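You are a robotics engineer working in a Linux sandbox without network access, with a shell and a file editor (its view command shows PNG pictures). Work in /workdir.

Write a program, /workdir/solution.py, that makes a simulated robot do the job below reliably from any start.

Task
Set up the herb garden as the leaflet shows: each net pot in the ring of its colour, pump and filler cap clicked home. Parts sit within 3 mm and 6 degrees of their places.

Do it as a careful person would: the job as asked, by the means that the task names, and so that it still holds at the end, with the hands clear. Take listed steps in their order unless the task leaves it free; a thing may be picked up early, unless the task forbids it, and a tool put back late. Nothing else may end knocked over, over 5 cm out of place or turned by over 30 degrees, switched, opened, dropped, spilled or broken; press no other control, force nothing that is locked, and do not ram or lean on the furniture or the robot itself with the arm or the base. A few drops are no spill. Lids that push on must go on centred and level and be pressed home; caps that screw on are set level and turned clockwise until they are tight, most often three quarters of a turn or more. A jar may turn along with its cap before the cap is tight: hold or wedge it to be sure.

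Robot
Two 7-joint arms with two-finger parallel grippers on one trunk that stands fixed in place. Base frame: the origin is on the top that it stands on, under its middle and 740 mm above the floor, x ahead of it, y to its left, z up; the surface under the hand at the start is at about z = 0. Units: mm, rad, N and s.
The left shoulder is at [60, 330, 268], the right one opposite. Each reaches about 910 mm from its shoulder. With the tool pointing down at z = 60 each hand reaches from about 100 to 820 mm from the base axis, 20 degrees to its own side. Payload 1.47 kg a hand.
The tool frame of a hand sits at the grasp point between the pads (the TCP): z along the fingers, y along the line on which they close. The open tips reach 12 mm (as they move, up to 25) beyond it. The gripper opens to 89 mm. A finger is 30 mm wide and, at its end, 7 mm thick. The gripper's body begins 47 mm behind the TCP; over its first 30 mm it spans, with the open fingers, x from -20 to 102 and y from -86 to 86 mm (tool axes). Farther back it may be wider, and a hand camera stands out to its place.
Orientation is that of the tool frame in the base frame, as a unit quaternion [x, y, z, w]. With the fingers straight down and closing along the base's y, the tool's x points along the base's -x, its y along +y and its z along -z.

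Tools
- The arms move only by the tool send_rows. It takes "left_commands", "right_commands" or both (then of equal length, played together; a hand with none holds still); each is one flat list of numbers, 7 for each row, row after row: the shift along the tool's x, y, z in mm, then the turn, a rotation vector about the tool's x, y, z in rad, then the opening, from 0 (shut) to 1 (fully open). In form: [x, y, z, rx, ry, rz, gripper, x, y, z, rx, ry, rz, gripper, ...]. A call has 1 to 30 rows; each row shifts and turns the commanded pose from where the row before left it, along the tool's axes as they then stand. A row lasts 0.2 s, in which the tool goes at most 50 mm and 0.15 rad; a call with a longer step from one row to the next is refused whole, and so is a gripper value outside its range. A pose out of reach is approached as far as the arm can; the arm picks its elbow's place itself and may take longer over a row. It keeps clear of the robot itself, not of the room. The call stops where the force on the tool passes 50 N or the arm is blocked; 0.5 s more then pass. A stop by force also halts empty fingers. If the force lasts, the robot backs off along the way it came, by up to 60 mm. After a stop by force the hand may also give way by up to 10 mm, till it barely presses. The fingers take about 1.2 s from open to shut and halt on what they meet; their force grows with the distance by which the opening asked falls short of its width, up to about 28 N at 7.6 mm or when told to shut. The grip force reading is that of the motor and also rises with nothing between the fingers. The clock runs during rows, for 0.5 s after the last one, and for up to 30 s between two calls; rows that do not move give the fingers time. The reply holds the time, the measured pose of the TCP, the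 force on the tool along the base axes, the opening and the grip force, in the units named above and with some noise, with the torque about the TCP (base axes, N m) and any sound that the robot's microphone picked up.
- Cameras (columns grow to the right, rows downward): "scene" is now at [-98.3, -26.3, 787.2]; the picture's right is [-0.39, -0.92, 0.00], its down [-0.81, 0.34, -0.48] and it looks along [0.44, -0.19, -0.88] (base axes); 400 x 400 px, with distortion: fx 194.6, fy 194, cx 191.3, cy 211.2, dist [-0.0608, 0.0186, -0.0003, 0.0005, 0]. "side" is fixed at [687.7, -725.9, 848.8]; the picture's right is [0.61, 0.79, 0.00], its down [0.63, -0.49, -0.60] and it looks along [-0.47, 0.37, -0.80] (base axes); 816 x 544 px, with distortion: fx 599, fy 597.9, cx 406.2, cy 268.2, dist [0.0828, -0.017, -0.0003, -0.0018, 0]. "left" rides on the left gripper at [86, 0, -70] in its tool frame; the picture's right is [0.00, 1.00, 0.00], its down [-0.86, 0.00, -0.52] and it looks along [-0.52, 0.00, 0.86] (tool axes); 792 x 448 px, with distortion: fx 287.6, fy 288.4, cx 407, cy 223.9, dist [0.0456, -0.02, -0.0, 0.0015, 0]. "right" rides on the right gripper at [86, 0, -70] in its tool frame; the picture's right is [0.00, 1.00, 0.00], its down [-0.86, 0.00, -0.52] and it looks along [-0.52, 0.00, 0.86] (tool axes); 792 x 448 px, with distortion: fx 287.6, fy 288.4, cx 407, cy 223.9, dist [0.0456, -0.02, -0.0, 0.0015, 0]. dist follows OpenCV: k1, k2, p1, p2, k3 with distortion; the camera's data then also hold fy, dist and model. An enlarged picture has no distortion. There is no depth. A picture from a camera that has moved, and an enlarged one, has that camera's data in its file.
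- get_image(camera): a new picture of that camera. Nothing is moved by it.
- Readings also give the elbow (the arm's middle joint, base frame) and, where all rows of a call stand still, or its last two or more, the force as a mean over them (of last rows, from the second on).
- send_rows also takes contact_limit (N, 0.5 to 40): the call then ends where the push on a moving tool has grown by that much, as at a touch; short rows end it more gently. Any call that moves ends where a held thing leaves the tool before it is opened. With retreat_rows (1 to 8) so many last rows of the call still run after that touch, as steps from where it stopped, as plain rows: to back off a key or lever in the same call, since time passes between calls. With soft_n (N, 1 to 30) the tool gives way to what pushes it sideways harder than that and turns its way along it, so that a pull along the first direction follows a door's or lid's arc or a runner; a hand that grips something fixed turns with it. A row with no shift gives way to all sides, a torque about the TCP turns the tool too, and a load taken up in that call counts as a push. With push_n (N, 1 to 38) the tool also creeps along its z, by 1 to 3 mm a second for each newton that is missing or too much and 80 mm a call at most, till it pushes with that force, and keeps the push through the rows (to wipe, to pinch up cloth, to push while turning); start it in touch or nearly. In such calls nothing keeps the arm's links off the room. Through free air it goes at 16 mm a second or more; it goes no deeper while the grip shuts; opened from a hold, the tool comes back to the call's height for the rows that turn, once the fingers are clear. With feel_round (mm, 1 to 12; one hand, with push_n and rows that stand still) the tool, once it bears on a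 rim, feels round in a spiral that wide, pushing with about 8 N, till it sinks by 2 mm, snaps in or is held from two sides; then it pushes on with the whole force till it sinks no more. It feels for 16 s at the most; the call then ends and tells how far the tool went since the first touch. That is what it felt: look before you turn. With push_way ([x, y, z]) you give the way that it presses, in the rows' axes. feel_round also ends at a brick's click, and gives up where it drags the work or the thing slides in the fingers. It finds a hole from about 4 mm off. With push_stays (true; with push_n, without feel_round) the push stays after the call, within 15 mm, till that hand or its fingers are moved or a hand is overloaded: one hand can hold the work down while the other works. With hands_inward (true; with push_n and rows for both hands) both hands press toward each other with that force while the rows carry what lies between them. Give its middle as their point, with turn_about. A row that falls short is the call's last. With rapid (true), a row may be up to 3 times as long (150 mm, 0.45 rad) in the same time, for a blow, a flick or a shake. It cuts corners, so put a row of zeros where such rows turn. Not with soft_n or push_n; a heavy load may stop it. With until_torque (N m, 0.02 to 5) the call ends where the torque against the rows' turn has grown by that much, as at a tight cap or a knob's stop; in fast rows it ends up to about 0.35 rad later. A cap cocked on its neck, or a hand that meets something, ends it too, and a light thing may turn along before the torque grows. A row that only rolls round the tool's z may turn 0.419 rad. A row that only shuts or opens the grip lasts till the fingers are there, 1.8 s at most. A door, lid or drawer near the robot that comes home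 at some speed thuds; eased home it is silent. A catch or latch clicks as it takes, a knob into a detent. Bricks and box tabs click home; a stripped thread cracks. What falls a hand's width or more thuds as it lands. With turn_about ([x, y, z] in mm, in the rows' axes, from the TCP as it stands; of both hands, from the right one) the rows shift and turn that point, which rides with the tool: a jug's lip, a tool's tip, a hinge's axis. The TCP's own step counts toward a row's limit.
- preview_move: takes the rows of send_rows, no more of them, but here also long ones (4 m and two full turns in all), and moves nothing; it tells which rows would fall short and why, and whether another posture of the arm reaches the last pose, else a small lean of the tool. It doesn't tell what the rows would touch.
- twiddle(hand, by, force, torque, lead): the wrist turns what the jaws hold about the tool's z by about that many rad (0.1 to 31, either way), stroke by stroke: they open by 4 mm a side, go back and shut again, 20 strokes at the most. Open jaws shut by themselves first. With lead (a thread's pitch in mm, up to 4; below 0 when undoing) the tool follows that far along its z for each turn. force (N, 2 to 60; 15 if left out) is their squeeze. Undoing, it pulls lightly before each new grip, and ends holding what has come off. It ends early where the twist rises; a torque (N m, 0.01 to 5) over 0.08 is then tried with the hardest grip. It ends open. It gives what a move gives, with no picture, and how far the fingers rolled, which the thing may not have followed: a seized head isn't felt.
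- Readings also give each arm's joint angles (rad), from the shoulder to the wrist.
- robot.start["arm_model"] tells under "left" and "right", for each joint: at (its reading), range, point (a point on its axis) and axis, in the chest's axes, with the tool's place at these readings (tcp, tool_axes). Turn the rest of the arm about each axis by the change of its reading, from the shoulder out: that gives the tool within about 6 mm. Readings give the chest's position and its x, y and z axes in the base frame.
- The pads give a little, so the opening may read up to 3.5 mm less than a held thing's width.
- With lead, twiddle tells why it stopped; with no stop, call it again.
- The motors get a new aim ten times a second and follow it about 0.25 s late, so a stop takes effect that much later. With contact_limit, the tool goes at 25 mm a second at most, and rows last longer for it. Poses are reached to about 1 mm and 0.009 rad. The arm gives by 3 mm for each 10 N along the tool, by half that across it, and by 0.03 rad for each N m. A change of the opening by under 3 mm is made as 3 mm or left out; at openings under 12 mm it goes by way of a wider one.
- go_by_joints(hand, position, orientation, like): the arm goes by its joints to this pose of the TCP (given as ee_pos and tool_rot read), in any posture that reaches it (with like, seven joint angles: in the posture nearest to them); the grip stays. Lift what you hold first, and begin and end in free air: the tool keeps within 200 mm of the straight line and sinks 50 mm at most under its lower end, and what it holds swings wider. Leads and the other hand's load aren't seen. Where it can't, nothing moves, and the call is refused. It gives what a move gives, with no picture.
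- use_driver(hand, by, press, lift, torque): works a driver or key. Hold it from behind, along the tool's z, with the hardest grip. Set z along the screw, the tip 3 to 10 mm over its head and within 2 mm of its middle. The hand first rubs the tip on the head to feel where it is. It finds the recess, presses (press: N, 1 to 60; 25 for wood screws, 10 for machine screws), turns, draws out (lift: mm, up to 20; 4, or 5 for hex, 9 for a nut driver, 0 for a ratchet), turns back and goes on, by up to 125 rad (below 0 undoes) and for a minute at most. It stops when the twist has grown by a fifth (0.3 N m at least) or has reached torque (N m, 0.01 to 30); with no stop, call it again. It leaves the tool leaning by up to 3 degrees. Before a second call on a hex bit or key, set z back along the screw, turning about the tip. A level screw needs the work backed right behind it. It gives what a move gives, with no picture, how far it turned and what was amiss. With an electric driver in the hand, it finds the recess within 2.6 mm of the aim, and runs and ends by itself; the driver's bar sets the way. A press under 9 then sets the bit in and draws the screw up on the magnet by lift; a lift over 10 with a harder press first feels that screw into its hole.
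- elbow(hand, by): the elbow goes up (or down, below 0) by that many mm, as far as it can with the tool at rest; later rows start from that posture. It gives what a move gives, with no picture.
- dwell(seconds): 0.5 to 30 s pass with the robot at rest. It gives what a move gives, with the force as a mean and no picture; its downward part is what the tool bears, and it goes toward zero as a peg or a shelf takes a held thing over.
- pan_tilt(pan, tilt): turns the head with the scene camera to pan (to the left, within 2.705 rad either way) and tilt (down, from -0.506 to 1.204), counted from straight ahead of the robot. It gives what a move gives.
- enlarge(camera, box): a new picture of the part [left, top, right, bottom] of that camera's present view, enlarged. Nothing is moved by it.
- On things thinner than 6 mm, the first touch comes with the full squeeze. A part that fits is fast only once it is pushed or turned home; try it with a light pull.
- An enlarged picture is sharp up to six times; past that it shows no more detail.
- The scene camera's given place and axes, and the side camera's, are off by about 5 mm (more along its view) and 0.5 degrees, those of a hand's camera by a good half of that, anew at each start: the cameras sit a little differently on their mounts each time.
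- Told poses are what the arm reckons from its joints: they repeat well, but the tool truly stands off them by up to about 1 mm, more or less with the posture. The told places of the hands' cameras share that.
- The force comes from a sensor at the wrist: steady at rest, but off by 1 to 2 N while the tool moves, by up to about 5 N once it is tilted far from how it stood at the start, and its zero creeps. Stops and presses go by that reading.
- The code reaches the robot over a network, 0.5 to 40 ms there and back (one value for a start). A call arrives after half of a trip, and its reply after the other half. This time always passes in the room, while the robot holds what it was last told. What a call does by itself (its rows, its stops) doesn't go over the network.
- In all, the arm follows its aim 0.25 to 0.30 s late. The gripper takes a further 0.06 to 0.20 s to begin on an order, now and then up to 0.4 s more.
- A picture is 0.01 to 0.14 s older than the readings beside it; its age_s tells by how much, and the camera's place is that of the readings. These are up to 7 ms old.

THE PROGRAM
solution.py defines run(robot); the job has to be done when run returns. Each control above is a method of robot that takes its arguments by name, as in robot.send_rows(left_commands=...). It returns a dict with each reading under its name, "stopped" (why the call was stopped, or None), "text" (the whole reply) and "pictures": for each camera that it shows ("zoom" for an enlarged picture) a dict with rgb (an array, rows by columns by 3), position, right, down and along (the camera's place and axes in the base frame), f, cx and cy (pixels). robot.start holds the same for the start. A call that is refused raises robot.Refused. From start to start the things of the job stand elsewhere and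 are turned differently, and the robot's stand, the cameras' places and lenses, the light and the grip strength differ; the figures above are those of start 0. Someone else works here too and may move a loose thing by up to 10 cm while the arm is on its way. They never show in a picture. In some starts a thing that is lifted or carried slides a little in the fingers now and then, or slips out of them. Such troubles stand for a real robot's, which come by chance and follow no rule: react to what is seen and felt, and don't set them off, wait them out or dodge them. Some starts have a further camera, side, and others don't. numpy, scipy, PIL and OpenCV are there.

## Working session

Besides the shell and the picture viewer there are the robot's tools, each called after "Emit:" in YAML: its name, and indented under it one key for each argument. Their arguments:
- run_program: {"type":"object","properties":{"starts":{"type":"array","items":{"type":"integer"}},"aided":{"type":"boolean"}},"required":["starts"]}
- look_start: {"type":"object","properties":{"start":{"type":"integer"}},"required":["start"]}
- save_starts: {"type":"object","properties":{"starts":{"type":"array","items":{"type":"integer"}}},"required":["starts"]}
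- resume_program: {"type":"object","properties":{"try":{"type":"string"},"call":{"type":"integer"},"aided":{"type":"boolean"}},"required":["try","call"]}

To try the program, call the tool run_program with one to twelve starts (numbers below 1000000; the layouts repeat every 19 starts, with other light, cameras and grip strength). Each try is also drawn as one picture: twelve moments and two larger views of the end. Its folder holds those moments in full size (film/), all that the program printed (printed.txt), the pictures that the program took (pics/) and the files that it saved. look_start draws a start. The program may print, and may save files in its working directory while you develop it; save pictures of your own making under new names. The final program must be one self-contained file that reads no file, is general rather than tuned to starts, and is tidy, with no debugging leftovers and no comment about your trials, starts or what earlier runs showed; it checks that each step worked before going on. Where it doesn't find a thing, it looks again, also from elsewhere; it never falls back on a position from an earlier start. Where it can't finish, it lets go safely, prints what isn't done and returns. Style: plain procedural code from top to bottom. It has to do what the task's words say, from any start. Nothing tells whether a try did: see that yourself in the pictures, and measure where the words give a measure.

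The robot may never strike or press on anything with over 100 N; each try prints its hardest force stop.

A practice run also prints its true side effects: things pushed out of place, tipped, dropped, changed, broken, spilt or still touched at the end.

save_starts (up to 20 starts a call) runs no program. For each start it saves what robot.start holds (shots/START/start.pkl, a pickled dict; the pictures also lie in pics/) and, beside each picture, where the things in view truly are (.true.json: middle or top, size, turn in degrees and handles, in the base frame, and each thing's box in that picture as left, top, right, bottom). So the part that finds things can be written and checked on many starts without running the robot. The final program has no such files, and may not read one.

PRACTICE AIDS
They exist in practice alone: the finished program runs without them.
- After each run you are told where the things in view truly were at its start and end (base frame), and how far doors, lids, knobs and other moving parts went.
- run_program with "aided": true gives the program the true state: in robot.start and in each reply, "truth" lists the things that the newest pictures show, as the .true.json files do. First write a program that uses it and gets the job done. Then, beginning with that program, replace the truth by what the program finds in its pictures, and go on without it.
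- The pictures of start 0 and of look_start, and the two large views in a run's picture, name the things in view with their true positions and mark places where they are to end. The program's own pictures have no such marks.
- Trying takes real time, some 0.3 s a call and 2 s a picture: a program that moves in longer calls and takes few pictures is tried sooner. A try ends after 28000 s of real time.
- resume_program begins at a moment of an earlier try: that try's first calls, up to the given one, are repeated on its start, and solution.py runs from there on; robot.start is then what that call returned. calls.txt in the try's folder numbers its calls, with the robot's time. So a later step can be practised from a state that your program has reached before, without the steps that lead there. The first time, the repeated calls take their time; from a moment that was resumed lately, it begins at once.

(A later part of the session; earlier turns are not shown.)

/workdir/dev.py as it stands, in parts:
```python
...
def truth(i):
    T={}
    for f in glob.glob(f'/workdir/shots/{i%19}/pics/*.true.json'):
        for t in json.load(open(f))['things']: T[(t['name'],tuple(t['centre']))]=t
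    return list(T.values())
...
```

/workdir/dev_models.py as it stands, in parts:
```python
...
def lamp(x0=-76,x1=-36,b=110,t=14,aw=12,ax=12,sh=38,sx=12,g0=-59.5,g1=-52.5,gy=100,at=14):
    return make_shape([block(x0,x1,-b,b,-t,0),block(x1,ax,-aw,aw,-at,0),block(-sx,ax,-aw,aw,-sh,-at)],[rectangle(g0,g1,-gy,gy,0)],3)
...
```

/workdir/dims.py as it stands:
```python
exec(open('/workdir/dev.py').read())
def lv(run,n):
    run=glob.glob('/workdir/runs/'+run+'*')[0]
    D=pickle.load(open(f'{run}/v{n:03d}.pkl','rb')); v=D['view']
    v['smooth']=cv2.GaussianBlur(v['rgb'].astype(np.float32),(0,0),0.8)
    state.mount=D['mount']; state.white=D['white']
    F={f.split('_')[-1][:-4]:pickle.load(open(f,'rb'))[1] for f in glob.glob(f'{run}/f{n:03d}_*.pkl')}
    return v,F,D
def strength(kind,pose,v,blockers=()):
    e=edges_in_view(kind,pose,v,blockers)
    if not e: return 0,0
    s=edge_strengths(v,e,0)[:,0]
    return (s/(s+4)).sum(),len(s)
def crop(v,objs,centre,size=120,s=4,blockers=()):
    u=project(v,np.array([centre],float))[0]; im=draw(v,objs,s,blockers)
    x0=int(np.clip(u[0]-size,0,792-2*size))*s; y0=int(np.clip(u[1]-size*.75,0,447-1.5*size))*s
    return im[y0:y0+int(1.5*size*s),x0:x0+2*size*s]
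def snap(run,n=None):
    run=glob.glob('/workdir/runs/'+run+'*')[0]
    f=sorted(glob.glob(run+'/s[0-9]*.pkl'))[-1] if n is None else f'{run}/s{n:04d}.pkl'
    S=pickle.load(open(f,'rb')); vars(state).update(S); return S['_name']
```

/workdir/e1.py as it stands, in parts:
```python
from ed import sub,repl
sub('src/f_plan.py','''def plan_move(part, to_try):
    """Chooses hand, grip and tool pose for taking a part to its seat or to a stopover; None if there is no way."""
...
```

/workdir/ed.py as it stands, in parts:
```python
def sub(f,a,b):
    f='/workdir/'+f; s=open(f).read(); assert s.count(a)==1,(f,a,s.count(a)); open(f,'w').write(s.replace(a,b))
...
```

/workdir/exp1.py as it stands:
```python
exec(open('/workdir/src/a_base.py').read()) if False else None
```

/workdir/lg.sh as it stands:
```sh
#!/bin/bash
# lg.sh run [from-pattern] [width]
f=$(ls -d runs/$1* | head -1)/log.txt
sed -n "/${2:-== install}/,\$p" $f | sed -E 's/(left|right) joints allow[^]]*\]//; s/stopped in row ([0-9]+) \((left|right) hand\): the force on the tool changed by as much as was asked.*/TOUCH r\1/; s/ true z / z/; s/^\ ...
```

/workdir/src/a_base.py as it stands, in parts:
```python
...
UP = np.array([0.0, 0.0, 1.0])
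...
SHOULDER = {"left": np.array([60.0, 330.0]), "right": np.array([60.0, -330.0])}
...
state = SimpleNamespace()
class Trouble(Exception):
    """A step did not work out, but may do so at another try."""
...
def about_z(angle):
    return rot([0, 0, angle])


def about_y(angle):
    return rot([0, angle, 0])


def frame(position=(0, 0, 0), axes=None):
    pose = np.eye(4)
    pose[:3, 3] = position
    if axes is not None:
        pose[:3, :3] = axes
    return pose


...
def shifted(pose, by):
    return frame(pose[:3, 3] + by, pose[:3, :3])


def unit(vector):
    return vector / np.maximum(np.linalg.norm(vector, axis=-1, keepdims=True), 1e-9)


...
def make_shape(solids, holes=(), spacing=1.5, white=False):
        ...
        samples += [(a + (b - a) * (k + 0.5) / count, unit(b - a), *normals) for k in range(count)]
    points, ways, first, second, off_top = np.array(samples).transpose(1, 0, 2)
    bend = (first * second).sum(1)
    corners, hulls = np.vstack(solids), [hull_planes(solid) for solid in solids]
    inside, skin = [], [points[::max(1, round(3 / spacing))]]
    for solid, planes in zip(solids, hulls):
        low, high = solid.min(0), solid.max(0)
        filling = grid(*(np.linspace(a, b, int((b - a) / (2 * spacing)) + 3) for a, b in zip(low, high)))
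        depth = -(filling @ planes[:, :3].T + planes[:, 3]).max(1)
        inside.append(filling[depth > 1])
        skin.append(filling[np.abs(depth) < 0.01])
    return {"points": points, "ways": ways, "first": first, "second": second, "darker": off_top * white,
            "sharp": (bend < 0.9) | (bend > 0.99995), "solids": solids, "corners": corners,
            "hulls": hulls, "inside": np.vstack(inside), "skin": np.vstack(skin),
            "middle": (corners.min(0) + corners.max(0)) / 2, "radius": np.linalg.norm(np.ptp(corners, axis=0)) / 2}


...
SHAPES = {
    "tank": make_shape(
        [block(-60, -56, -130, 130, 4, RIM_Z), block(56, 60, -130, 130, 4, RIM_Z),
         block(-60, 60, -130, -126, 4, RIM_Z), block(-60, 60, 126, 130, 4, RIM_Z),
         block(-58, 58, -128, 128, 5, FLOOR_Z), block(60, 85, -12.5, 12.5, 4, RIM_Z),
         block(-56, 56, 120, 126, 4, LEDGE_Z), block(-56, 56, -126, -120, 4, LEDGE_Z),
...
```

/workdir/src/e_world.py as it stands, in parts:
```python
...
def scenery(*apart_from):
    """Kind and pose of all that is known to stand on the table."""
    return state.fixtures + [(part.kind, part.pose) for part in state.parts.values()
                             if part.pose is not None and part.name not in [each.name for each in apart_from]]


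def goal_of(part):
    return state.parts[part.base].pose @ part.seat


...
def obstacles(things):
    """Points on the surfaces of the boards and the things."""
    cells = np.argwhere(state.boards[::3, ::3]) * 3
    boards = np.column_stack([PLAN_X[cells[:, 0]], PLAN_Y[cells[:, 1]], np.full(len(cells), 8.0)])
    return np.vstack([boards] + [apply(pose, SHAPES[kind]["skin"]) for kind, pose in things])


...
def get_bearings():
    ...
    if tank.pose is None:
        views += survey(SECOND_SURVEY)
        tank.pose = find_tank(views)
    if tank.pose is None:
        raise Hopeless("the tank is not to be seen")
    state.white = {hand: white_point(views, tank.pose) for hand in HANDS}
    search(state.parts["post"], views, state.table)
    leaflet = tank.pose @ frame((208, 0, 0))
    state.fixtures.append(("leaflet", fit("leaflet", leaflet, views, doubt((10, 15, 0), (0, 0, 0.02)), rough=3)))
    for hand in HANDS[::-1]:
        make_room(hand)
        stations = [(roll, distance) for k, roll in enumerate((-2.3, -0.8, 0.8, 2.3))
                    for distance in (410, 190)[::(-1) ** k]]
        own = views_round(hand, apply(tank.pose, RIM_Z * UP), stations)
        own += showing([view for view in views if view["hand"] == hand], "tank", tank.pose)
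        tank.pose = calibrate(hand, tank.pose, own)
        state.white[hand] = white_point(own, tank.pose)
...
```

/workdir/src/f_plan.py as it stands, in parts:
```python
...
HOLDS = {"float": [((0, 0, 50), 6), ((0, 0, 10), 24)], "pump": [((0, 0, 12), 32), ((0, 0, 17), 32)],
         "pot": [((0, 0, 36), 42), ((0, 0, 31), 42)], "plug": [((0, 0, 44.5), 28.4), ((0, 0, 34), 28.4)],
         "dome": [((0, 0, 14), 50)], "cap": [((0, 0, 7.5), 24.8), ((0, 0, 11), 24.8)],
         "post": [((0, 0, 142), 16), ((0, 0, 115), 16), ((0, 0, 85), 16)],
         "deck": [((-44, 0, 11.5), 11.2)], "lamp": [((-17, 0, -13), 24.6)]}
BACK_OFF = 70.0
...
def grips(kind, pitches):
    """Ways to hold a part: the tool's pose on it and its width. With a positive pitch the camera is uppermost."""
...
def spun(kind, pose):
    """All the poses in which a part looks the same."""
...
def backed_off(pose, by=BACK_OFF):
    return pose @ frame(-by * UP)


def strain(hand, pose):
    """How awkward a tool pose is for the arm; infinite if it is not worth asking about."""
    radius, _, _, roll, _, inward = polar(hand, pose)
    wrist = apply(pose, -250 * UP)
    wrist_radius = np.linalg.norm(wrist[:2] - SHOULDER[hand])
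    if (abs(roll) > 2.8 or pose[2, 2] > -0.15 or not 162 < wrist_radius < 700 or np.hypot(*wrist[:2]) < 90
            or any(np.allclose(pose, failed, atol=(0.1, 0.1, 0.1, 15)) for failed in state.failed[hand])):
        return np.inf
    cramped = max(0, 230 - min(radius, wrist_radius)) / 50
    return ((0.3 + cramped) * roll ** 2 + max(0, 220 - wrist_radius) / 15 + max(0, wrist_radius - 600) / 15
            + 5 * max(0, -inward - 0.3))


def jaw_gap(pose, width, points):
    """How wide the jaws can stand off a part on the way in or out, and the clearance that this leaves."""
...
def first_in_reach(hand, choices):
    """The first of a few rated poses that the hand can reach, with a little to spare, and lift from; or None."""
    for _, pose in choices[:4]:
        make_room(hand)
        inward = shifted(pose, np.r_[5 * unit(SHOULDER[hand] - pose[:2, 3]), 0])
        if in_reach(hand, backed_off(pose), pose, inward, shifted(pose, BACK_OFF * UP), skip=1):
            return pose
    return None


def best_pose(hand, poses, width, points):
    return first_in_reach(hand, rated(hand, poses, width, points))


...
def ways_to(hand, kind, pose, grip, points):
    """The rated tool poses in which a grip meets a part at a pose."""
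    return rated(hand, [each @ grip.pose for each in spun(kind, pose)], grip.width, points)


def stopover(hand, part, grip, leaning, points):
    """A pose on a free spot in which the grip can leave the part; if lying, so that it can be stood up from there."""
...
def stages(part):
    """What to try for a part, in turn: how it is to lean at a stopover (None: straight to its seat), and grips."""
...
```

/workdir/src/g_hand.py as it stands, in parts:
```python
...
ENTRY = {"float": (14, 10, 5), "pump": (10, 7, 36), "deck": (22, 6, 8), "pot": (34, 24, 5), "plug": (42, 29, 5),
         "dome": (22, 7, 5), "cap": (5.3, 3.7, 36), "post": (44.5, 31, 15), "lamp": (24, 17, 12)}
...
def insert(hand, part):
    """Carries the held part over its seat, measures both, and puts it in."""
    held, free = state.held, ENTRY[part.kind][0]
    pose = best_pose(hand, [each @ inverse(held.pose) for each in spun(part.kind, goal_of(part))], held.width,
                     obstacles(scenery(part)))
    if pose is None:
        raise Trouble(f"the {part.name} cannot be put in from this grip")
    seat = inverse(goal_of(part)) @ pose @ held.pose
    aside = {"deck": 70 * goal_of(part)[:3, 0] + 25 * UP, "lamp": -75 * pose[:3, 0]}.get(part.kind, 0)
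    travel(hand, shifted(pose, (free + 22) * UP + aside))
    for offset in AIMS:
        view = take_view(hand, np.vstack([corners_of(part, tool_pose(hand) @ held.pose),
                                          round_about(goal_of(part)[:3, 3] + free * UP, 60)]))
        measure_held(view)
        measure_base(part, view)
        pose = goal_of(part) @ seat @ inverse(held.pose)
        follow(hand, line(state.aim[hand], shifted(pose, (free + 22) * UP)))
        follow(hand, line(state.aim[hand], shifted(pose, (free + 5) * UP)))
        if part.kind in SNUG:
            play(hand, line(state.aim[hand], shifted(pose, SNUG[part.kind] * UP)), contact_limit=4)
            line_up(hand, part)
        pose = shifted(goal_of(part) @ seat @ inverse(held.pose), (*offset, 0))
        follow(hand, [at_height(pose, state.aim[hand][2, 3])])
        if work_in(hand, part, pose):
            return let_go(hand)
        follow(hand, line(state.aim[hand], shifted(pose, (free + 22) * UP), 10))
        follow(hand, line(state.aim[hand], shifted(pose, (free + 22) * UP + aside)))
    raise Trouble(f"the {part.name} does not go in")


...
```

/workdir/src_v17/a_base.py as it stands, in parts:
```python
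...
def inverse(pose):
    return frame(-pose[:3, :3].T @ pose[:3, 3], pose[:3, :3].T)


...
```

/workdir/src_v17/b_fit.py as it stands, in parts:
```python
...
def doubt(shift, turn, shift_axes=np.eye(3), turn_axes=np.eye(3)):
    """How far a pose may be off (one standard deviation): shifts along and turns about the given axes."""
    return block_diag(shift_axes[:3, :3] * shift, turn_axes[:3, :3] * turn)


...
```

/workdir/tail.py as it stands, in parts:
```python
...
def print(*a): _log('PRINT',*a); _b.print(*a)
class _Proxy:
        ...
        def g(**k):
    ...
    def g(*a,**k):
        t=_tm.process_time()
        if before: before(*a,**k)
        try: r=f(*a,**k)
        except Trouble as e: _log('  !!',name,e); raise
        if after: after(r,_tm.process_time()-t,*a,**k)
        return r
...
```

View /workdir/pics/a.png

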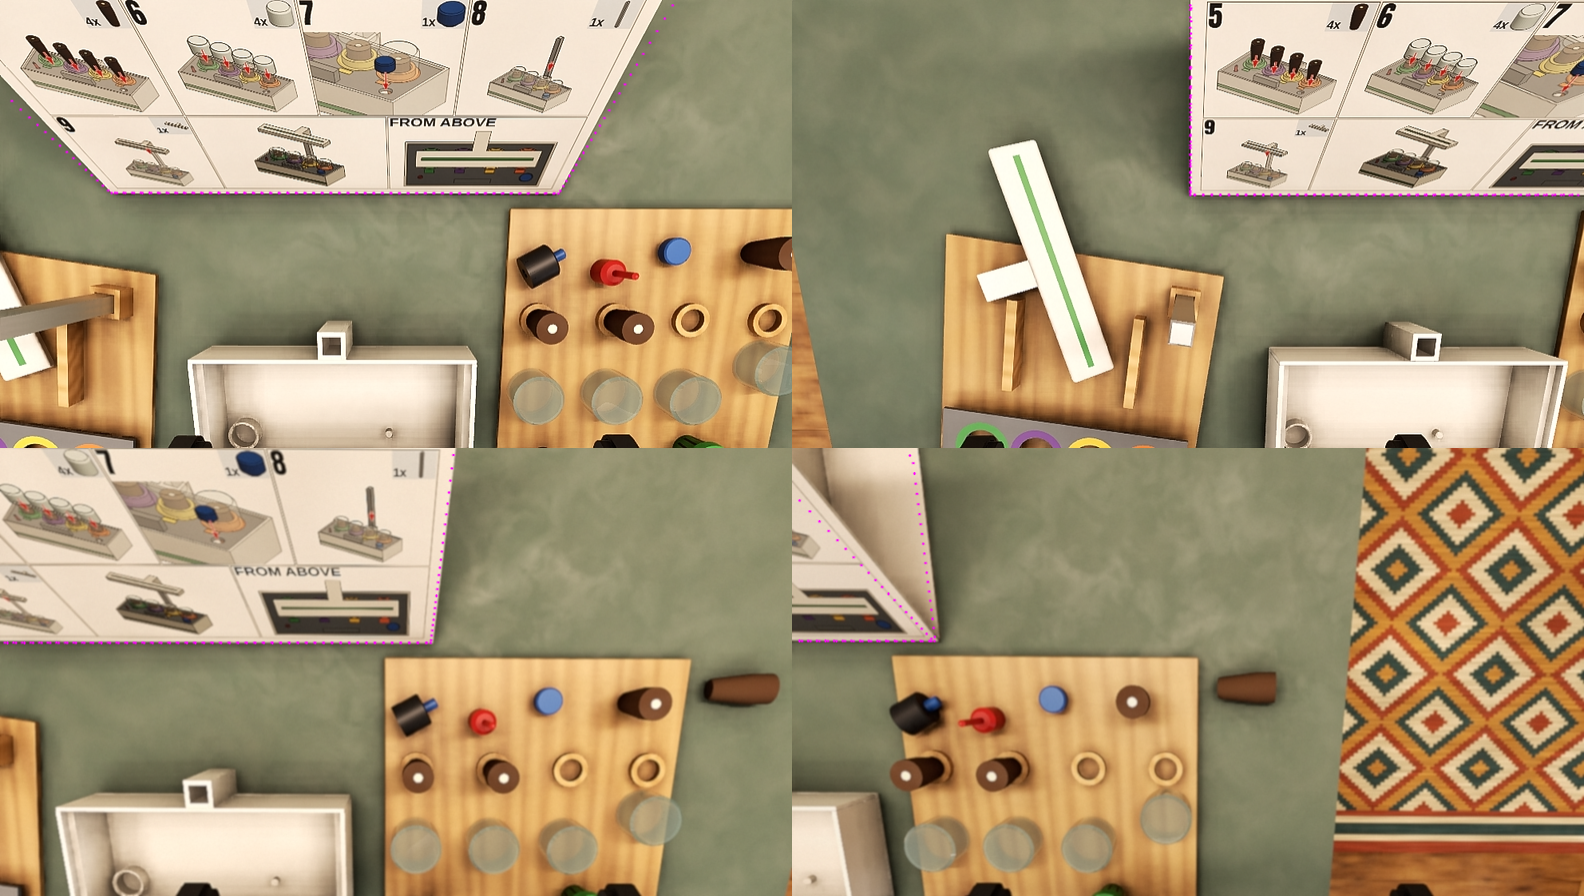

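```bash
cd /workdir && python - <<'E'
exec(open('dims.py').read())
s=SHAPES['leaflet']['skin']; print(len(s), ((abs(s[:,1])<200)&(s[:,2]>10)&(s[:,2]<280)&(s[:,0]<139)).sum())
E
./lg.sh 022_start0 'install green' 200 | sed -n 1,14p; ./lg.sh 022_start4 'install yellow' 200 | sed -n 1,14p; ./lg.sh 022_start2 'install yellow' 260 | sed -n 1,30p;  ./lg.sh 022_start3 'install deck' 260 | sed -n 1,22p
```

```text
1586 0
201 == install green pot
203 plan green pot [240.0, -528.7, 8.0] yaw -0.0 lean 0.0 -> right w 42 pitch 0.00 polar [268.13, -0.83, 67.07, 0.25, 0.0, 0.0] rest None 0.8s
206 v44 green pot e0.92 m1.86 [240.5, -528.4, 8.1] yaw 146.4 lean 0.6 | err [0.3, -0.3, 0.1] z[8.0, 52.0] tilt 0
209 jaws 38.0 -> 42.0 18.0
210 PRINT the green pot cannot be put in from this grip
213 v45 in hand e0.93 d [-0.6  0.  -0.6] [-4.  1.  0.] | err [0.5, 0.0, 1.0] z[38.0, 82.0] tilt 0
215 lower off [ 0.45 -0.78  0.45] F [0.6, 0.1, 1.2] 
219 plan green pot [240.7, -529.2, 8.0] yaw 146.6 lean 0.0 -> right w 42 pitch 0.00 polar [268.96, -0.83, 67.07, 0.32, 0.0, 0.0] rest None 0.8s
222 v46 green pot e0.92 m1.87 [240.5, -529.0, 8.2] yaw 150.4 lean 0.8 | err [0.3, -0.9, 0.2] z[8.0, 52.0] tilt 0
225 jaws 38.0 -> 41.6 17.8
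230 v47 in hand e0.82 d [-0.4  0.2 -0.7] [11.  2.  0.] | err [0.5, -0.1, 1.2] z[82.0, 127.0] tilt 1
230 v47 tank e0.80 m1.80 [307.4, -180.3, -0.1] yaw 0.1 lean 0.0 
230 v47 deck e0.87 m1.87 [307.0, -180.2, 56.4] yaw 0.1 lean 0.0 | err [0.0, -0.2, -0.3] z[56.0, 79.0] tilt 0
234 lower off [0.25 0.21 0.2 ] F [0.7, 0.0, 1.0] 
229 == install yellow pot
231 plan yellow pot [136.0, -491.2, 0.0] yaw -0.0 lean 0.0 -> right w 42 pitch 0.00 polar [178.21, -1.13, 59.07, 0.05, 0.0, 0.0] rest None 0.7s
235 v48 yellow pot e0.95 m1.76 [136.0, -491.0, 0.2] yaw 118.0 lean 0.8 | err [0.1, 0.3, 0.2] z[0.0, 44.0] tilt 0
238 jaws 38.0 -> 42.1 18.5
239 PRINT the yellow pot cannot be put in from this grip
242 v49 in hand e0.95 d [-0.5 -1.1 -0.2] [4. 2. 0.] | err [0.2, -0.4, 0.5] z[30.0, 74.0] tilt 0
244 lower off [-0.25 -0.64  0.31] F [0.1, 0.3, -0.1] 
248 plan yellow pot [135.9, -491.5, 0.0] yaw 118.1 lean 0.0 -> right w 42 pitch 0.00 polar [178.42, -1.13, 59.07, -0.07, -0.0, -0.0] rest None 0.6s
251 v50 yellow pot e0.95 m1.71 [135.4, -492.4, 0.1] yaw 110.9 lean 0.7 | err [0.3, -0.2, 0.1] z[0.0, 44.0] tilt 0
254 jaws 38.0 -> 41.8 19.0
259 v51 in hand e0.84 d [-0.4 -0.9 -0.3] [3. 4. 0.] | err [0.6, -0.5, 0.5] z[82.0, 126.0] tilt 1
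259 v51 tank e0.88 m1.88 [306.9, -81.8, -0.8] yaw 0.1 lean 0.1 
259 v51 deck e0.76 m1.76 [307.4, -81.8, 55.8] yaw 0.0 lean 0.1 | err [0.4, -0.7, -1.0] z[56.0, 79.0] tilt 0
263 lower off [-0.16 -0.03 -0.06] F [0.1, 0.0, -0.3] 
237 == install yellow pot
239 plan yellow pot [240.4, -303.9, 8.0] yaw 0.0 lean 0.0 -> right w 42 pitch 0.00 polar [182.25, 0.14, 67.07, 0.0, 0.0, -0.0] rest None 1.4s
242 v48 yellow pot e0.90 m1.90 [239.6, -304.3, 8.2] yaw -171.6 lean 0.6 | err [-0.5, -0.5, 0.2] z[8.0, 52.0] tilt 0
244 rows {'contact_limit': 5} pos [238.7, -305.0, 102.2] F [-0.2, -0.1, 0.3] w 58.0 | right hand out of reach, approached as far as the arm can: row 1 (row 1: the arm would meet the robot's body; short by 35.0 mm and 0.0 rad) 
245 PRINT the fingers met something on the way to the yellow pot
247 plan yellow pot [239.6, -304.3, 8.2] yaw -171.6 lean 0.6 -> right w 42 pitch 0.00 polar [181.05, 0.14, 67.26, -0.19, 0.01, -0.01] rest None 1.4s
250 v49 yellow pot e0.93 m1.92 [239.9, -304.4, 8.1] yaw 177.2 lean 0.8 | err [-0.4, -0.4, 0.1] z[8.0, 52.0] tilt 0
252 rows {'contact_limit': 5} pos [238.4, -304.7, 105.6] F [-0.1, -0.3, 0.6] w 58.0 | right hand out of reach, approached as far as the arm can: row 1 (row 1: the arm would meet the robot's body; short by 39.0 mm and 0.0 rad) 
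253 PRINT the fingers met something on the way to the yellow pot
255 plan yellow pot [239.9, -304.4, 8.1] yaw 177.2 lean 0.8 -> right w 42 pitch 0.00 polar [180.93, 0.14, 67.12, 0.24, -0.0, -0.01] rest None 1.5s
258 v50 yellow pot e0.94 m1.94 [240.3, -304.4, 8.2] yaw -158.0 lean 0.8 | err [-0.0, -0.5, 0.2] z[8.0, 52.0] tilt 0
260 rows {'contact_limit': 5} pos [239.1, -305.4, 101.8] F [0.0, -0.1, 0.6] w 58.0 | right hand out of reach, approached as far as the arm can: row 1 (row 1: the arm would meet the robot's body; short by 35.0 mm and 0.0 rad) 
261 PRINT the fingers met something on the way to the yellow pot
263 plan yellow pot [240.3, -304.4, 8.2] yaw -158.0 lean 0.8 -> right w 42 pitch 0.00 polar [181.3, 0.14, 67.28, 0.51, 0.0, -0.01] rest None 1.3s
266 v51 yellow pot e0.92 m1.90 [239.7, -304.3, 8.0] yaw -142.9 lean 0.5 | err [-0.3, -0.4, -0.0] z[8.0, 52.0] tilt 0
269 jaws 38.0 -> 42.0 18.6
274 v52 in hand e0.84 d [ 1.6 -1.1 -1.6] [3. 8. 0.] | err [-0.3, -0.1, 0.8] z[83.0, 128.0] tilt 0
274 v52 tank e0.86 m1.86 [305.6, 119.0, -0.7] yaw -0.2 lean 0.0 
274 v52 deck e0.81 m1.81 [306.3, 118.4, 55.9] yaw -0.2 lean 0.0 | err [-0.7, -0.6, -0.9] z[56.0, 79.0] tilt 0
278 lower off [0.33 0.35 1.02] F [0.2, 0.1, 1.1] 
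281 v53 tank e0.88 m1.88 [305.4, 119.0, -0.6] yaw -0.2 lean 0.0 
281 v53 deck e0.78 m1.78 [305.8, 118.2, 55.9] yaw -0.3 lean 0.0 | err [-1.2, -0.8, -0.8] z[56.0, 79.0] tilt 0
281 v53 yellow pot e0.82 m1.51 [323.4, 89.1, 26.8] yaw -0.3 lean 0.0 | err [-0.6, -0.9, -0.2] z[27.0, 71.0] tilt 0
281 v53 yellow pot e0.80 m1.48 [323.3, 89.0, 26.6] yaw -134.5 lean 0.2 | err [-0.6, -1.0, -0.4] z[27.0, 71.0] tilt 0
281 seated yellow pot True [-0.3 -1.1 -0.2] lean 0.0
281 == install orange pot
283 plan orange pot [149.5, -105.9, 0.0] yaw -0.0 lean 0.0 -> right w 42 pitch 0.00 polar [241.31, 1.19, 59.07, -0.04, 0.0, 0.0] rest None 2.1s
286 v54 orange pot e0.95 m1.81 [148.7, -106.0, 0.1] yaw -114.0 lean 0.6 | err [-0.4, -1.2, 0.1] z[0.0, 44.0] tilt 0
289 jaws 38.0 -> 42.0 18.3
294 v55 in hand e0.90 d [ 1.3 -0.5 -0.9] [10. -3. -0.] | err [-0.2, -0.8, 0.8] z[83.0, 128.0] tilt 1
162 == install deck
164 plan deck [200.0, 458.5, 19.8] yaw 7.8 lean 0.0 -> left w 11.2 pitch -0.25 polar [160.11, 0.93, 58.6, 0.78, -0.18, 0.18] rest None 0.1s
167 v38 deck e0.85 m1.85 [200.2, 458.7, 20.4] yaw 7.8 lean 0.2 | err [-0.8, -0.3, -0.3] z[20.0, 43.0] tilt 0
170 jaws 1.2 -> 12.1 27.8
175 v39 in hand e0.80 d [ 1.7 -0.6 -1.1] [-14. 108.  -5.] | err [-0.6, -0.7, 0.6] z[110.0, 162.0] tilt 6
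175 v39 tank e0.92 m1.92 [256.2, 168.3, -1.1] yaw 0.1 lean 0.0 
177 rows {} pos [212.4, 175.0, 135.3] F [0.2, 0.0, -1.6] w 12.1 | left hand out of reach, approached as far as the arm can: row 1 (row 1: the arm would meet the robot's body; short by 16.0 mm and 0.0 rad) 
178 rows {} pos [212.5, 175.0, 135.4] F [0.0, 0.1, -1.5] w 12.1 | left hand out of reach, approached as far as the arm can: row 1 (row 1: the arm would meet the robot's body; short by 16.0 mm and 0.0 rad) 
179 rows {} pos [212.5, 175.0, 135.4] F [0.1, -0.1, -1.3] w 12.1 | left hand out of reach, approached as far as the arm can: row 1 (row 1: the arm would meet the robot's body; short by 16.0 mm and 0.0 rad) 
179 PRINT the left hand did not arrive (out of reach)
182 v40 in hand e0.81 d [ 0.1 -0.1 -0. ] [2. 0. 1.] | err [-0.8, -0.5, 0.1] z[50.0, 74.0] tilt 0
184 lower off [0.12 0.27 0.31] F [0.5, -0.6, 0.7] 
188 plan deck [200.4, 459.2, 20.8] yaw 8.1 lean 0.0 -> left w 11.2 pitch -0.25 polar [160.71, 0.93, 59.63, 0.78, -0.18, 0.18] rest None 0.1s
191 v41 deck e0.86 m1.86 [200.6, 458.4, 20.5] yaw 7.9 lean 0.2 | err [-0.4, -0.6, -0.2] z[20.0, 43.0] tilt 0
194 jaws 1.2 -> 12.1 27.9
199 v42 in hand e0.78 d [ 0.2 -0.9 -0.3] [ 2. -2. -0.] | err [-0.4, -0.1, 0.5] z[122.0, 146.0] tilt 0
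199 v42 tank e0.91 m1.91 [255.9, 167.3, -1.5] yaw 0.1 lean 0.0 
203 v43 line_up [0.25 3.02 1.28]
205 lower off [ 0.75 -0.4   0.76] F [-0.4, -0.3, -0.8] 
208 v44 tank e0.90 m1.90 [256.6, 169.2, -0.4] yaw 0.1 lean 0.0 
208 v44 deck e0.84 m1.84 [257.4, 168.9, 56.1] yaw 0.0 lean 0.2 | err [-0.7, -1.0, -0.6] z[56.0, 79.0] tilt 0
208 v44 deck e0.83 m1.83 [257.2, 169.1, 56.5] yaw 0.1 lean 0.1 | err [-0.8, -0.9, -0.2] z[56.0, 79.0] tilt 0
```

```bash
cd /workdir && cat ed.py && python - <<'E'
from ed import sub,repl
sub('src/a_base.py','''        depth = -(filling @ planes[:, :3].T + planes[:, 3]).max(1)
        inside.append(filling[depth > 1])
        skin.append(filling[np.abs(depth) < 0.01])
''','''        heights = filling @ planes[:, :3].T + planes[:, 3]
        depth = -heights.max(1)
        inside.append(filling[depth > 1])
        skin.append((filling + depth[:, None] * planes[heights.argmax(1), :3])[(depth > -0.01) & (depth < spacing)])
''')
sub('src/f_plan.py','''        inward = shifted(pose, np.r_[5 * unit(SHOULDER[hand] - pose[:2, 3]), 0])
        if in_reach(hand, backed_off(pose), pose, inward, shifted(pose, BACK_OFF * UP), skip=1):
''','''        steps, inward = np.linspace(0, BACK_OFF, 6), np.r_[3 * unit(SHOULDER[hand] - pose[:2, 3]), 0]
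        way_in, way_up = [backed_off(pose, by) for by in steps[::-1]], [shifted(pose, inward + by * UP) for by in steps]
        if in_reach(hand, *way_in, *way_up, skip=1):
''')
sub('src/f_plan.py','atol=(0.1, 0.1, 0.1, 15)','atol=(0.2, 0.2, 0.2, 15)')
sub('src/g_hand.py','''    held, free = state.held, ENTRY[part.kind][0]
    pose = best_pose(hand, [each @ inverse(held.pose) for each in spun(part.kind, goal_of(part))], held.width,
                     obstacles(scenery(part)))
    if pose is None:
        raise Trouble(f"the {part.name} cannot be put in from this grip")
    seat = inverse(goal_of(part)) @ pose @ held.pose
''','''    held, free, nearly_in = state.held, ENTRY[part.kind][0], shifted(goal_of(part), 1.5 * UP)
    pose = best_pose(hand, [each @ inverse(held.pose) for each in spun(part.kind, nearly_in)], held.width,
                     obstacles(scenery(part)))
    if pose is None:
        raise Trouble(f"the {part.name} cannot be put in from this grip")
    seat = inverse(nearly_in) @ pose @ held.pose
''')
sub('src/e_world.py','doubt((10, 15, 0), (0, 0, 0.02)), rough=3','doubt((6, 6, 0), (0, 0, 0.01)), rough=2')
E
python - <<'E'
exec(open('/workdir/dims.py').read())
print({k:len(s['skin']) for k,s in SHAPES.items()})
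def in_reach(*a,**k): return True
def make_room(h): pass
snap('022_start1',529); lamp=state.parts['lamp']
lamp.pose=frame([433.0, 505.8, 47.5],about_z(np.radians(106.5))@about_y(-0.35))
pts=obstacles(scenery(lamp))
for pt in ((-17,0,-13),(-17,0,-9),(-17,0,-7),(-5,0,-13),(-5,0,-9),(0,0,-10)):
    HOLDS['lamp']=[(pt,24.6)]
    print(pt,[(round(jaw_gap(lamp.pose@g.pose,g.width,pts)[1],1),round(strain('left',lamp.pose@g.pose),1)) for g in grips('lamp',(0,.25,-.25,.45,-.45))])
E
```

```text
def sub(f,a,b):
    f='/workdir/'+f; s=open(f).read(); assert s.count(a)==1,(f,a,s.count(a)); open(f,'w').write(s.replace(a,b))
def repl(f,name,new):
    """replace top-level def name with new text"""
    import re
    f='/workdir/'+f; s=open(f).read(); a=s.index('def '+name+'(')
    m=re.search(r'\n\n\n(?=\S)',s[a:]); b=a+m.start()+1 if m else len(s)
    open(f,'w').write(s[:a]+new.lstrip('\n')+s[b:])
{'tank': 13848, 'deck': 4048, 'lamp': 2140, 'post': 1314, 'float': 1320, 'pump': 994, 'pot': 1644, 'plug': 1092, 'dome': 1418, 'cap': 578, 'leaflet': 1910, 'rack': 1370, 'column': 2277, 'pole': 2984}
(-17, 0, -13) [(0, np.float64(0.6)), (0, np.float64(0.8)), (0, np.float64(0.7)), (0, np.float64(0.9)), (0, np.float64(0.6)), (0, np.float64(0.8)), (np.float64(0.2), np.float64(0.7)), (0, np.float64(0.9)), (0, np.float64(0.6)), (np.float64(0.2), np.float64(0.8))]
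(-17, 0, -9) [(np.float64(1.8), np.float64(0.6)), (np.float64(1.8), np.float64(0.8)), (np.float64(3.0), np.float64(0.7)), (np.float64(0.5), np.float64(0.9)), (np.float64(0.5), np.float64(0.6)), (np.float64(3.0), np.float64(0.8)), (np.float64(3.8), np.float64(0.7)), (0, np.float64(0.9)), (0, np.float64(0.6)), (np.float64(3.8), np.float64(0.8))]
(-17, 0, -7) [(np.float64(3.8), np.float64(0.6)), (np.float64(3.8), np.float64(0.8)), (np.float64(4.9), np.float64(0.7)), (np.float64(2.5), np.float64(0.9)), (np.float64(2.5), np.float64(0.6)), (np.float64(4.9), np.float64(0.8)), (np.float64(5.6), np.float64(0.7)), (np.float64(0.4), np.float64(0.9)), (np.float64(0.4), np.float64(0.6)), (np.float64(5.6), np.float64(0.8))]
(-5, 0, -13) [(0, np.float64(0.6)), (0, np.float64(0.9)), (0, np.float64(0.6)), (0, np.float64(0.9)), (0, np.float64(0.6)), (0, np.float64(0.9)), (0, np.float64(0.6)), (0, np.float64(0.9)), (0, np.float64(0.6)), (0, np.float64(0.8))]
(-5, 0, -9) [(np.float64(1.8), np.float64(0.6)), (np.float64(1.8), np.float64(0.9)), (np.float64(0.0), np.float64(0.6)), (np.float64(3.5), np.float64(0.9)), (np.float64(3.5), np.float64(0.6)), (np.float64(0.0), np.float64(0.9)), (0, np.float64(0.6)), (np.float64(3.3), np.float64(0.9)), (np.float64(3.3), np.float64(0.6)), (0, np.float64(0.8))]
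(0, 0, -10) [(np.float64(0.8), np.float64(0.6)), (np.float64(0.8), np.float64(0.9)), (0, np.float64(0.6)), (np.float64(3.8), np.float64(0.9)), (np.float64(3.8), np.float64(0.6)), (0, np.float64(0.9)), (0, np.float64(0.6)), (np.float64(4.6), np.float64(0.9)), (np.float64(4.6), np.float64(0.6)), (0, np.float64(0.9))]
```

```bash
cd /workdir && ./lg.sh 022_start7 'install purple' 220 | sed -n 1,45p; python - <<'E'
import glob,json
exec(open('/workdir/dims.py').read())
for i in range(19):
    T=truth(i); L=[t for t in T if 'lamp' in t['name']]; Q=[t for t in T if t['name'].endswith('post')]
    print(i,[(t['name'],t['centre'],t['yaw'],t['tilt'],t['foot_top_z']) for t in L+Q][:3])
E
```

```text
211 == install purple pot
212 preview fall short: row 6, 7 (row 6: the arm would meet the robot's body; short by 5.0 mm and 0.0 rad; another posture of the arm reaches 
213 preview fall short: row 5, 6 (row 5: the arm would meet the robot's body; short by 4.0 mm and 0.0 rad; another posture of the arm reaches 
214 preview fall short: row 6 (row 6: the arm would meet the robot's body; short by 70.0 mm and 0.0 rad; no clear posture reaches the last pos
216 plan purple pot [188.3, -369.1, 14.6] yaw -179.9 lean 79.5 -> right w 42 pitch -1.70 polar [112.36, -0.38, 41.48, 0.25, 0.18, 0.37] rest [230.0, -708.1, 14.4] yaw 157.9 lean 79.1 1.7s
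219 v45 purple pot e0.77 m1.61 [188.2, -369.4, 13.9] yaw 116.4 lean 79.8 | err [-0.3, 0.2, 0.8] z[-15.0, 50.0] tilt 79
222 jaws 38.0 -> 39.9 17.7
226 v46 in hand e0.73 d [ 1.7  0.7 -0.9] [3. 7. 9.] | err [0.0, 0.0, 0.5] z[18.0, 78.0] tilt 78
228 lower off [0.01 0.34 0.19] F [0.5, 0.2, 0.6] 
232 plan purple pot [230.0, -707.9, 14.3] yaw 157.6 lean 79.0 -> right w 42 pitch 0.80 polar [380.95, -1.23, 40.5, -2.3, 0.43, -0.38] rest [210.0, -700.0, 0.0] yaw 180.0 lean 0.0 0.5s
235 v47 purple pot e0.92 m1.72 [227.9, -709.4, 12.8] yaw -22.3 lean 78.9 | err [-0.4, 0.8, 0.0] z[-15.0, 50.0] tilt 79
238 jaws 38.0 -> 42.2 18.4
239 rows {} pos [182.8, -693.5, 89.1] F [0.3, 0.0, 0.2] w 38.0 |  stopped in row 5 (right hand): the held thing left the tool
239 PRINT the purple pot has slipped out
249 search purple pot [161.1, -660.7, 44.3] yaw -180.0 lean 179.2 3.9s
258 search purple pot [161.2, -660.4, 44.1] yaw 140.0 lean 179.7 4.9s
259 plan purple pot [161.2, -660.4, 44.1] yaw 140.0 lean 179.7 -> NONE 3.0s
260 plan purple pot [161.2, -660.4, 44.1] yaw 140.0 lean 179.7 -> NONE 2.3s
260 PRINT no hand can get at the purple pot
269 search purple pot [161.1, -660.6, 44.1] yaw -180.0 lean 179.6 5.4s
278 search purple pot [161.1, -660.4, 44.2] yaw 140.0 lean 179.5 3.5s
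279 plan purple pot [161.1, -660.4, 44.2] yaw 140.0 lean 179.5 -> NONE 2.3s
280 plan purple pot [161.1, -660.4, 44.2] yaw 140.0 lean 179.5 -> NONE 1.7s
280 PRINT no hand can get at the purple pot
289 search purple pot [161.0, -660.9, 44.1] yaw 100.0 lean 179.6 3.7s
298 search purple pot [161.2, -660.6, 44.2] yaw 140.0 lean 179.6 3.6s
299 plan purple pot [161.2, -660.6, 44.2] yaw 140.0 lean 179.6 -> NONE 2.2s
300 plan purple pot [161.2, -660.6, 44.2] yaw 140.0 lean 179.6 -> NONE 1.6s
300 PRINT no hand can get at the purple pot
309 search purple pot [161.0, -660.6, 44.1] yaw 140.0 lean 179.7 3.8s
318 search purple pot [161.1, -660.8, 44.2] yaw 140.1 lean 179.4 3.2s
319 plan purple pot [161.1, -660.8, 44.2] yaw 140.1 lean 179.4 -> NONE 2.2s
320 plan purple pot [161.1, -660.8, 44.2] yaw 140.1 lean 179.4 -> NONE 1.6s
320 PRINT no hand can get at the purple pot
329 search purple pot [161.1, -660.6, 44.1] yaw -180.0 lean 179.6 3.5s
338 search purple pot [161.1, -660.7, 44.1] yaw 140.0 lean 179.6 3.4s
339 plan purple pot [161.1, -660.7, 44.1] yaw 140.0 lean 179.6 -> NONE 2.3s
340 plan purple pot [161.1, -660.7, 44.1] yaw 140.0 lean 179.6 -> NONE 1.6s
340 PRINT no hand can get at the purple pot
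349 search purple pot [161.0, -660.4, 44.1] yaw -40.0 lean 179.8 3.7s
358 search purple pot [161.0, -660.9, 44.1] yaw 140.0 lean 179.6 3.6s
359 plan purple pot [161.0, -660.9, 44.1] yaw 140.0 lean 179.6 -> NONE 2.4s
360 plan purple pot [161.0, -660.9, 44.1] yaw 140.0 lean 179.6 -> NONE 1.7s
360 PRINT no hand can get at the purple pot
369 search purple pot [161.1, -660.5, 44.1] yaw -180.0 lean 179.6 3.6s
0 [('lamp post', [427.0, 11.0, 93.0], -91.0, 0, [8.0, 178.0]), ('grow lamp', [372.0, 112.0, 28.0], -91.0, 0, [9.0, 47.0]), ('lamp post', [427.0, 11.0, 93.0], -91.0, 0, [8.0, 178.0])]
1 [('lamp post', [413.0, 337.0, 93.0], -99.0, 0, [8.0, 178.0]), ('grow lamp', [440.0, 483.0, 19.0], 17.0, 21, [-14.0, 52.0]), ('lamp post', [413.0, 337.0, 93.0], -99.0, 0, [8.0, 178.0])]
2 [('lamp post', [438.0, 330.0, 93.0], -84.0, 0, [8.0, 178.0]), ('grow lamp', [426.0, 436.0, 19.0], -22.0, 21, [-14.0, 52.0]), ('lamp post', [438.0, 330.0, 93.0], -84.0, 0, [8.0, 178.0])]
3 [('lamp post', [407.0, 386.0, 93.0], -82.0, 0, [8.0, 178.0]), ('grow lamp', [380.0, 553.0, 19.0], 38.0, 21, [-14.0, 52.0]), ('lamp post', [407.0, 386.0, 93.0], -82.0, 0, [8.0, 178.0])]
4 [('lamp post', [419.0, 118.0, 93.0], -101.0, 0, [8.0, 178.0]), ('grow lamp', [383.0, 227.0, 28.0], -101.0, 0, [9.0, 47.0]), ('lamp post', [419.0, 118.0, 93.0], -101.0, 0, [8.0, 178.0])]
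5 [('lamp post', [415.0, 361.0, 93.0], -88.0, 0, [8.0, 178.0]), ('grow lamp', [355.0, 459.0, 28.0], -88.0, 0, [9.0, 47.0]), ('lamp post', [415.0, 361.0, 93.0], -88.0, 0, [8.0, 178.0])]
6 [('lamp post', [426.0, 113.0, 93.0], -101.0, 0, [8.0, 178.0]), ('grow lamp', [458.0, 202.0, 19.0], -16.0, 21, [-14.0, 52.0]), ('lamp post', [426.0, 113.0, 93.0], -101.0, 0, [8.0, 178.0])]
7 [('lamp post', [470.0, 25.0, 93.0], -90.0, 0, [8.0, 178.0]), ('grow lamp', [413.0, 125.0, 28.0], -90.0, 0, [9.0, 47.0]), ('lamp post', [470.0, 25.0, 93.0], -90.0, 0, [8.0, 178.0])]
8 [('lamp post', [417.0, 26.0, 93.0], -99.0, 0, [8.0, 178.0]), ('grow lamp', [502.0, 200.0, 14.0], -125.0, 14, [-15.0, 43.0]), ('lamp post', [417.0, 26.0, 93.0], -99.0, 0, [8.0, 178.0])]
9 [('lamp post', [417.0, 23.0, 93.0], -102.0, 0, [8.0, 178.0]), ('grow lamp', [438.0, 192.0, 28.0], -70.0, 0, [8.0, 47.0]), ('lamp post', [417.0, 23.0, 93.0], -102.0, 0, [8.0, 178.0])]
10 [('lamp post', [379.0, 389.0, 93.0], -97.0, 0, [8.0, 178.0]), ('grow lamp', [407.0, 552.0, 28.0], -108.0, 4, [1.0, 54.0]), ('lamp post', [379.0, 389.0, 93.0], -97.0, 0, [8.0, 178.0])]
11 [('lamp post', [415.0, 322.0, 93.0], -100.0, 0, [8.0, 178.0]), ('grow lamp', [415.0, 486.0, 29.0], -67.0, 13, [-15.0, 73.0]), ('lamp post', [415.0, 322.0, 93.0], -100.0, 0, [8.0, 178.0])]
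12 [('lamp post', [447.0, 25.0, 93.0], -95.0, 0, [8.0, 178.0]), ('grow lamp', [447.0, 220.0, 27.0], -80.0, 16, [-23.0, 78.0]), ('lamp post', [447.0, 25.0, 93.0], -95.0, 0, [8.0, 178.0])]
13 [('lamp post', [420.0, 7.0, 93.0], -95.0, 0, [8.0, 178.0]), ('grow lamp', [372.0, 111.0, 28.0], -95.0, 0, [9.0, 47.0]), ('lamp post', [420.0, 7.0, 93.0], -95.0, 0, [8.0, 178.0])]
14 [('lamp post', [418.0, 309.0, 93.0], -99.0, 0, [8.0, 178.0]), ('grow lamp', [377.0, 417.0, 28.0], -99.0, 0, [9.0, 47.0]), ('lamp post', [418.0, 309.0, 93.0], -99.0, 0, [8.0, 178.0])]
15 [('lamp post', [450.0, 112.0, 93.0], -92.0, 0, [8.0, 178.0]), ('grow lamp', [468.0, 271.0, 26.0], -40.0, 15, [-23.0, 75.0]), ('lamp post', [450.0, 112.0, 93.0], -92.0, 0, [8.0, 178.0])]
16 [('lamp post', [414.0, 340.0, 93.0], -86.0, 0, [8.0, 178.0]), ('grow lamp', [350.0, 435.0, 28.0], -86.0, 0, [9.0, 47.0]), ('lamp post', [414.0, 340.0, 93.0], -86.0, 0, [8.0, 178.0])]
17 [('lamp post', [417.0, 376.0, 93.0], -90.0, 0, [8.0, 178.0]), ('grow lamp', [414.0, 503.0, 27.0], -141.0, 0, [8.0, 47.0]), ('lamp post', [417.0, 376.0, 93.0], -90.0, 0, [8.0, 178.0])]
18 [('lamp post', [400.0, 272.0, 93.0], -105.0, 0, [8.0, 178.0]), ('grow lamp', [395.0, 462.0, 28.0], -90.0, 6, [-4.0, 60.0]), ('lamp post', [400.0, 272.0, 93.0], -105.0, 0, [8.0, 178.0])]
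```

```bash
cd /workdir && grep -n "nearly_in\|way_in\|atol=(0.2" src/*.py && python - <<'E'
exec(open('/workdir/dims.py').read())
def in_reach(*a,**k): return True
def make_room(h): pass
snap('022_start7'); part=state.parts['purple pot']
part.pose=frame([161.1,-660.6,44.1],about_z(2.4)@about_y(np.pi-0.005))
pts=obstacles(scenery(part))
for leaning,gs in stages(part)[3:]:
    for g in gs:
        w=ways_to('right','pot',part.pose,g,pts)
        allp=[each@g.pose for each in spun('pot',part.pose)]
        ok=[p for p in allp if strain('right',p)<np.inf]
        print(g.width,np.arctan2(g.pose[2,0],-g.pose[2,2]).round(2),len(ok),len(w),[round(jaw_gap(p,g.width,pts)[1],1) for p in ok[:3]], w and (stopover('right',part,g,leaning,pts) is not None))
E
```

```text
src/f_plan.py:57:            or any(np.allclose(pose, failed, atol=(0.2, 0.2, 0.2, 15)) for failed in state.failed[hand])):
src/f_plan.py:92:        way_in, way_up = [backed_off(pose, by) for by in steps[::-1]], [shifted(pose, inward + by * UP) for by in steps]
src/f_plan.py:93:        if in_reach(hand, *way_in, *way_up, skip=1):
src/g_hand.py:174:    held, free, nearly_in = state.held, ENTRY[part.kind][0], shifted(goal_of(part), 1.5 * UP)
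src/g_hand.py:175:    pose = best_pose(hand, [each @ inverse(held.pose) for each in spun(part.kind, nearly_in)], held.width,
src/g_hand.py:179:    seat = inverse(nearly_in) @ pose @ held.pose
42 1.4 0 0 [] []
42 1.4 0 0 [] []
42 -1.4 0 0 [] []
42 -1.4 0 0 [] []
42 1.7 0 0 [] []
42 1.7 0 0 [] []
42 -1.7 0 0 [] []
42 -1.7 0 0 [] []
42 2.0 21 0 [0, 0, 0] []
42 2.0 21 0 [0, 0, 0] []
42 -2.0 18 0 [0, 0, 0] []
42 -2.0 18 0 [0, 0, 0] []
42 2.4 21 0 [0, 0, 0] []
42 2.4 21 0 [0, 0, 0] []
42 -2.4 20 0 [0, 0, 0] []
42 -2.4 21 16 [np.float64(0.1), np.float64(0.0), np.float64(0.0)] False
44.0 0.79 0 0 [] []
44.0 0.79 0 0 [] []
```

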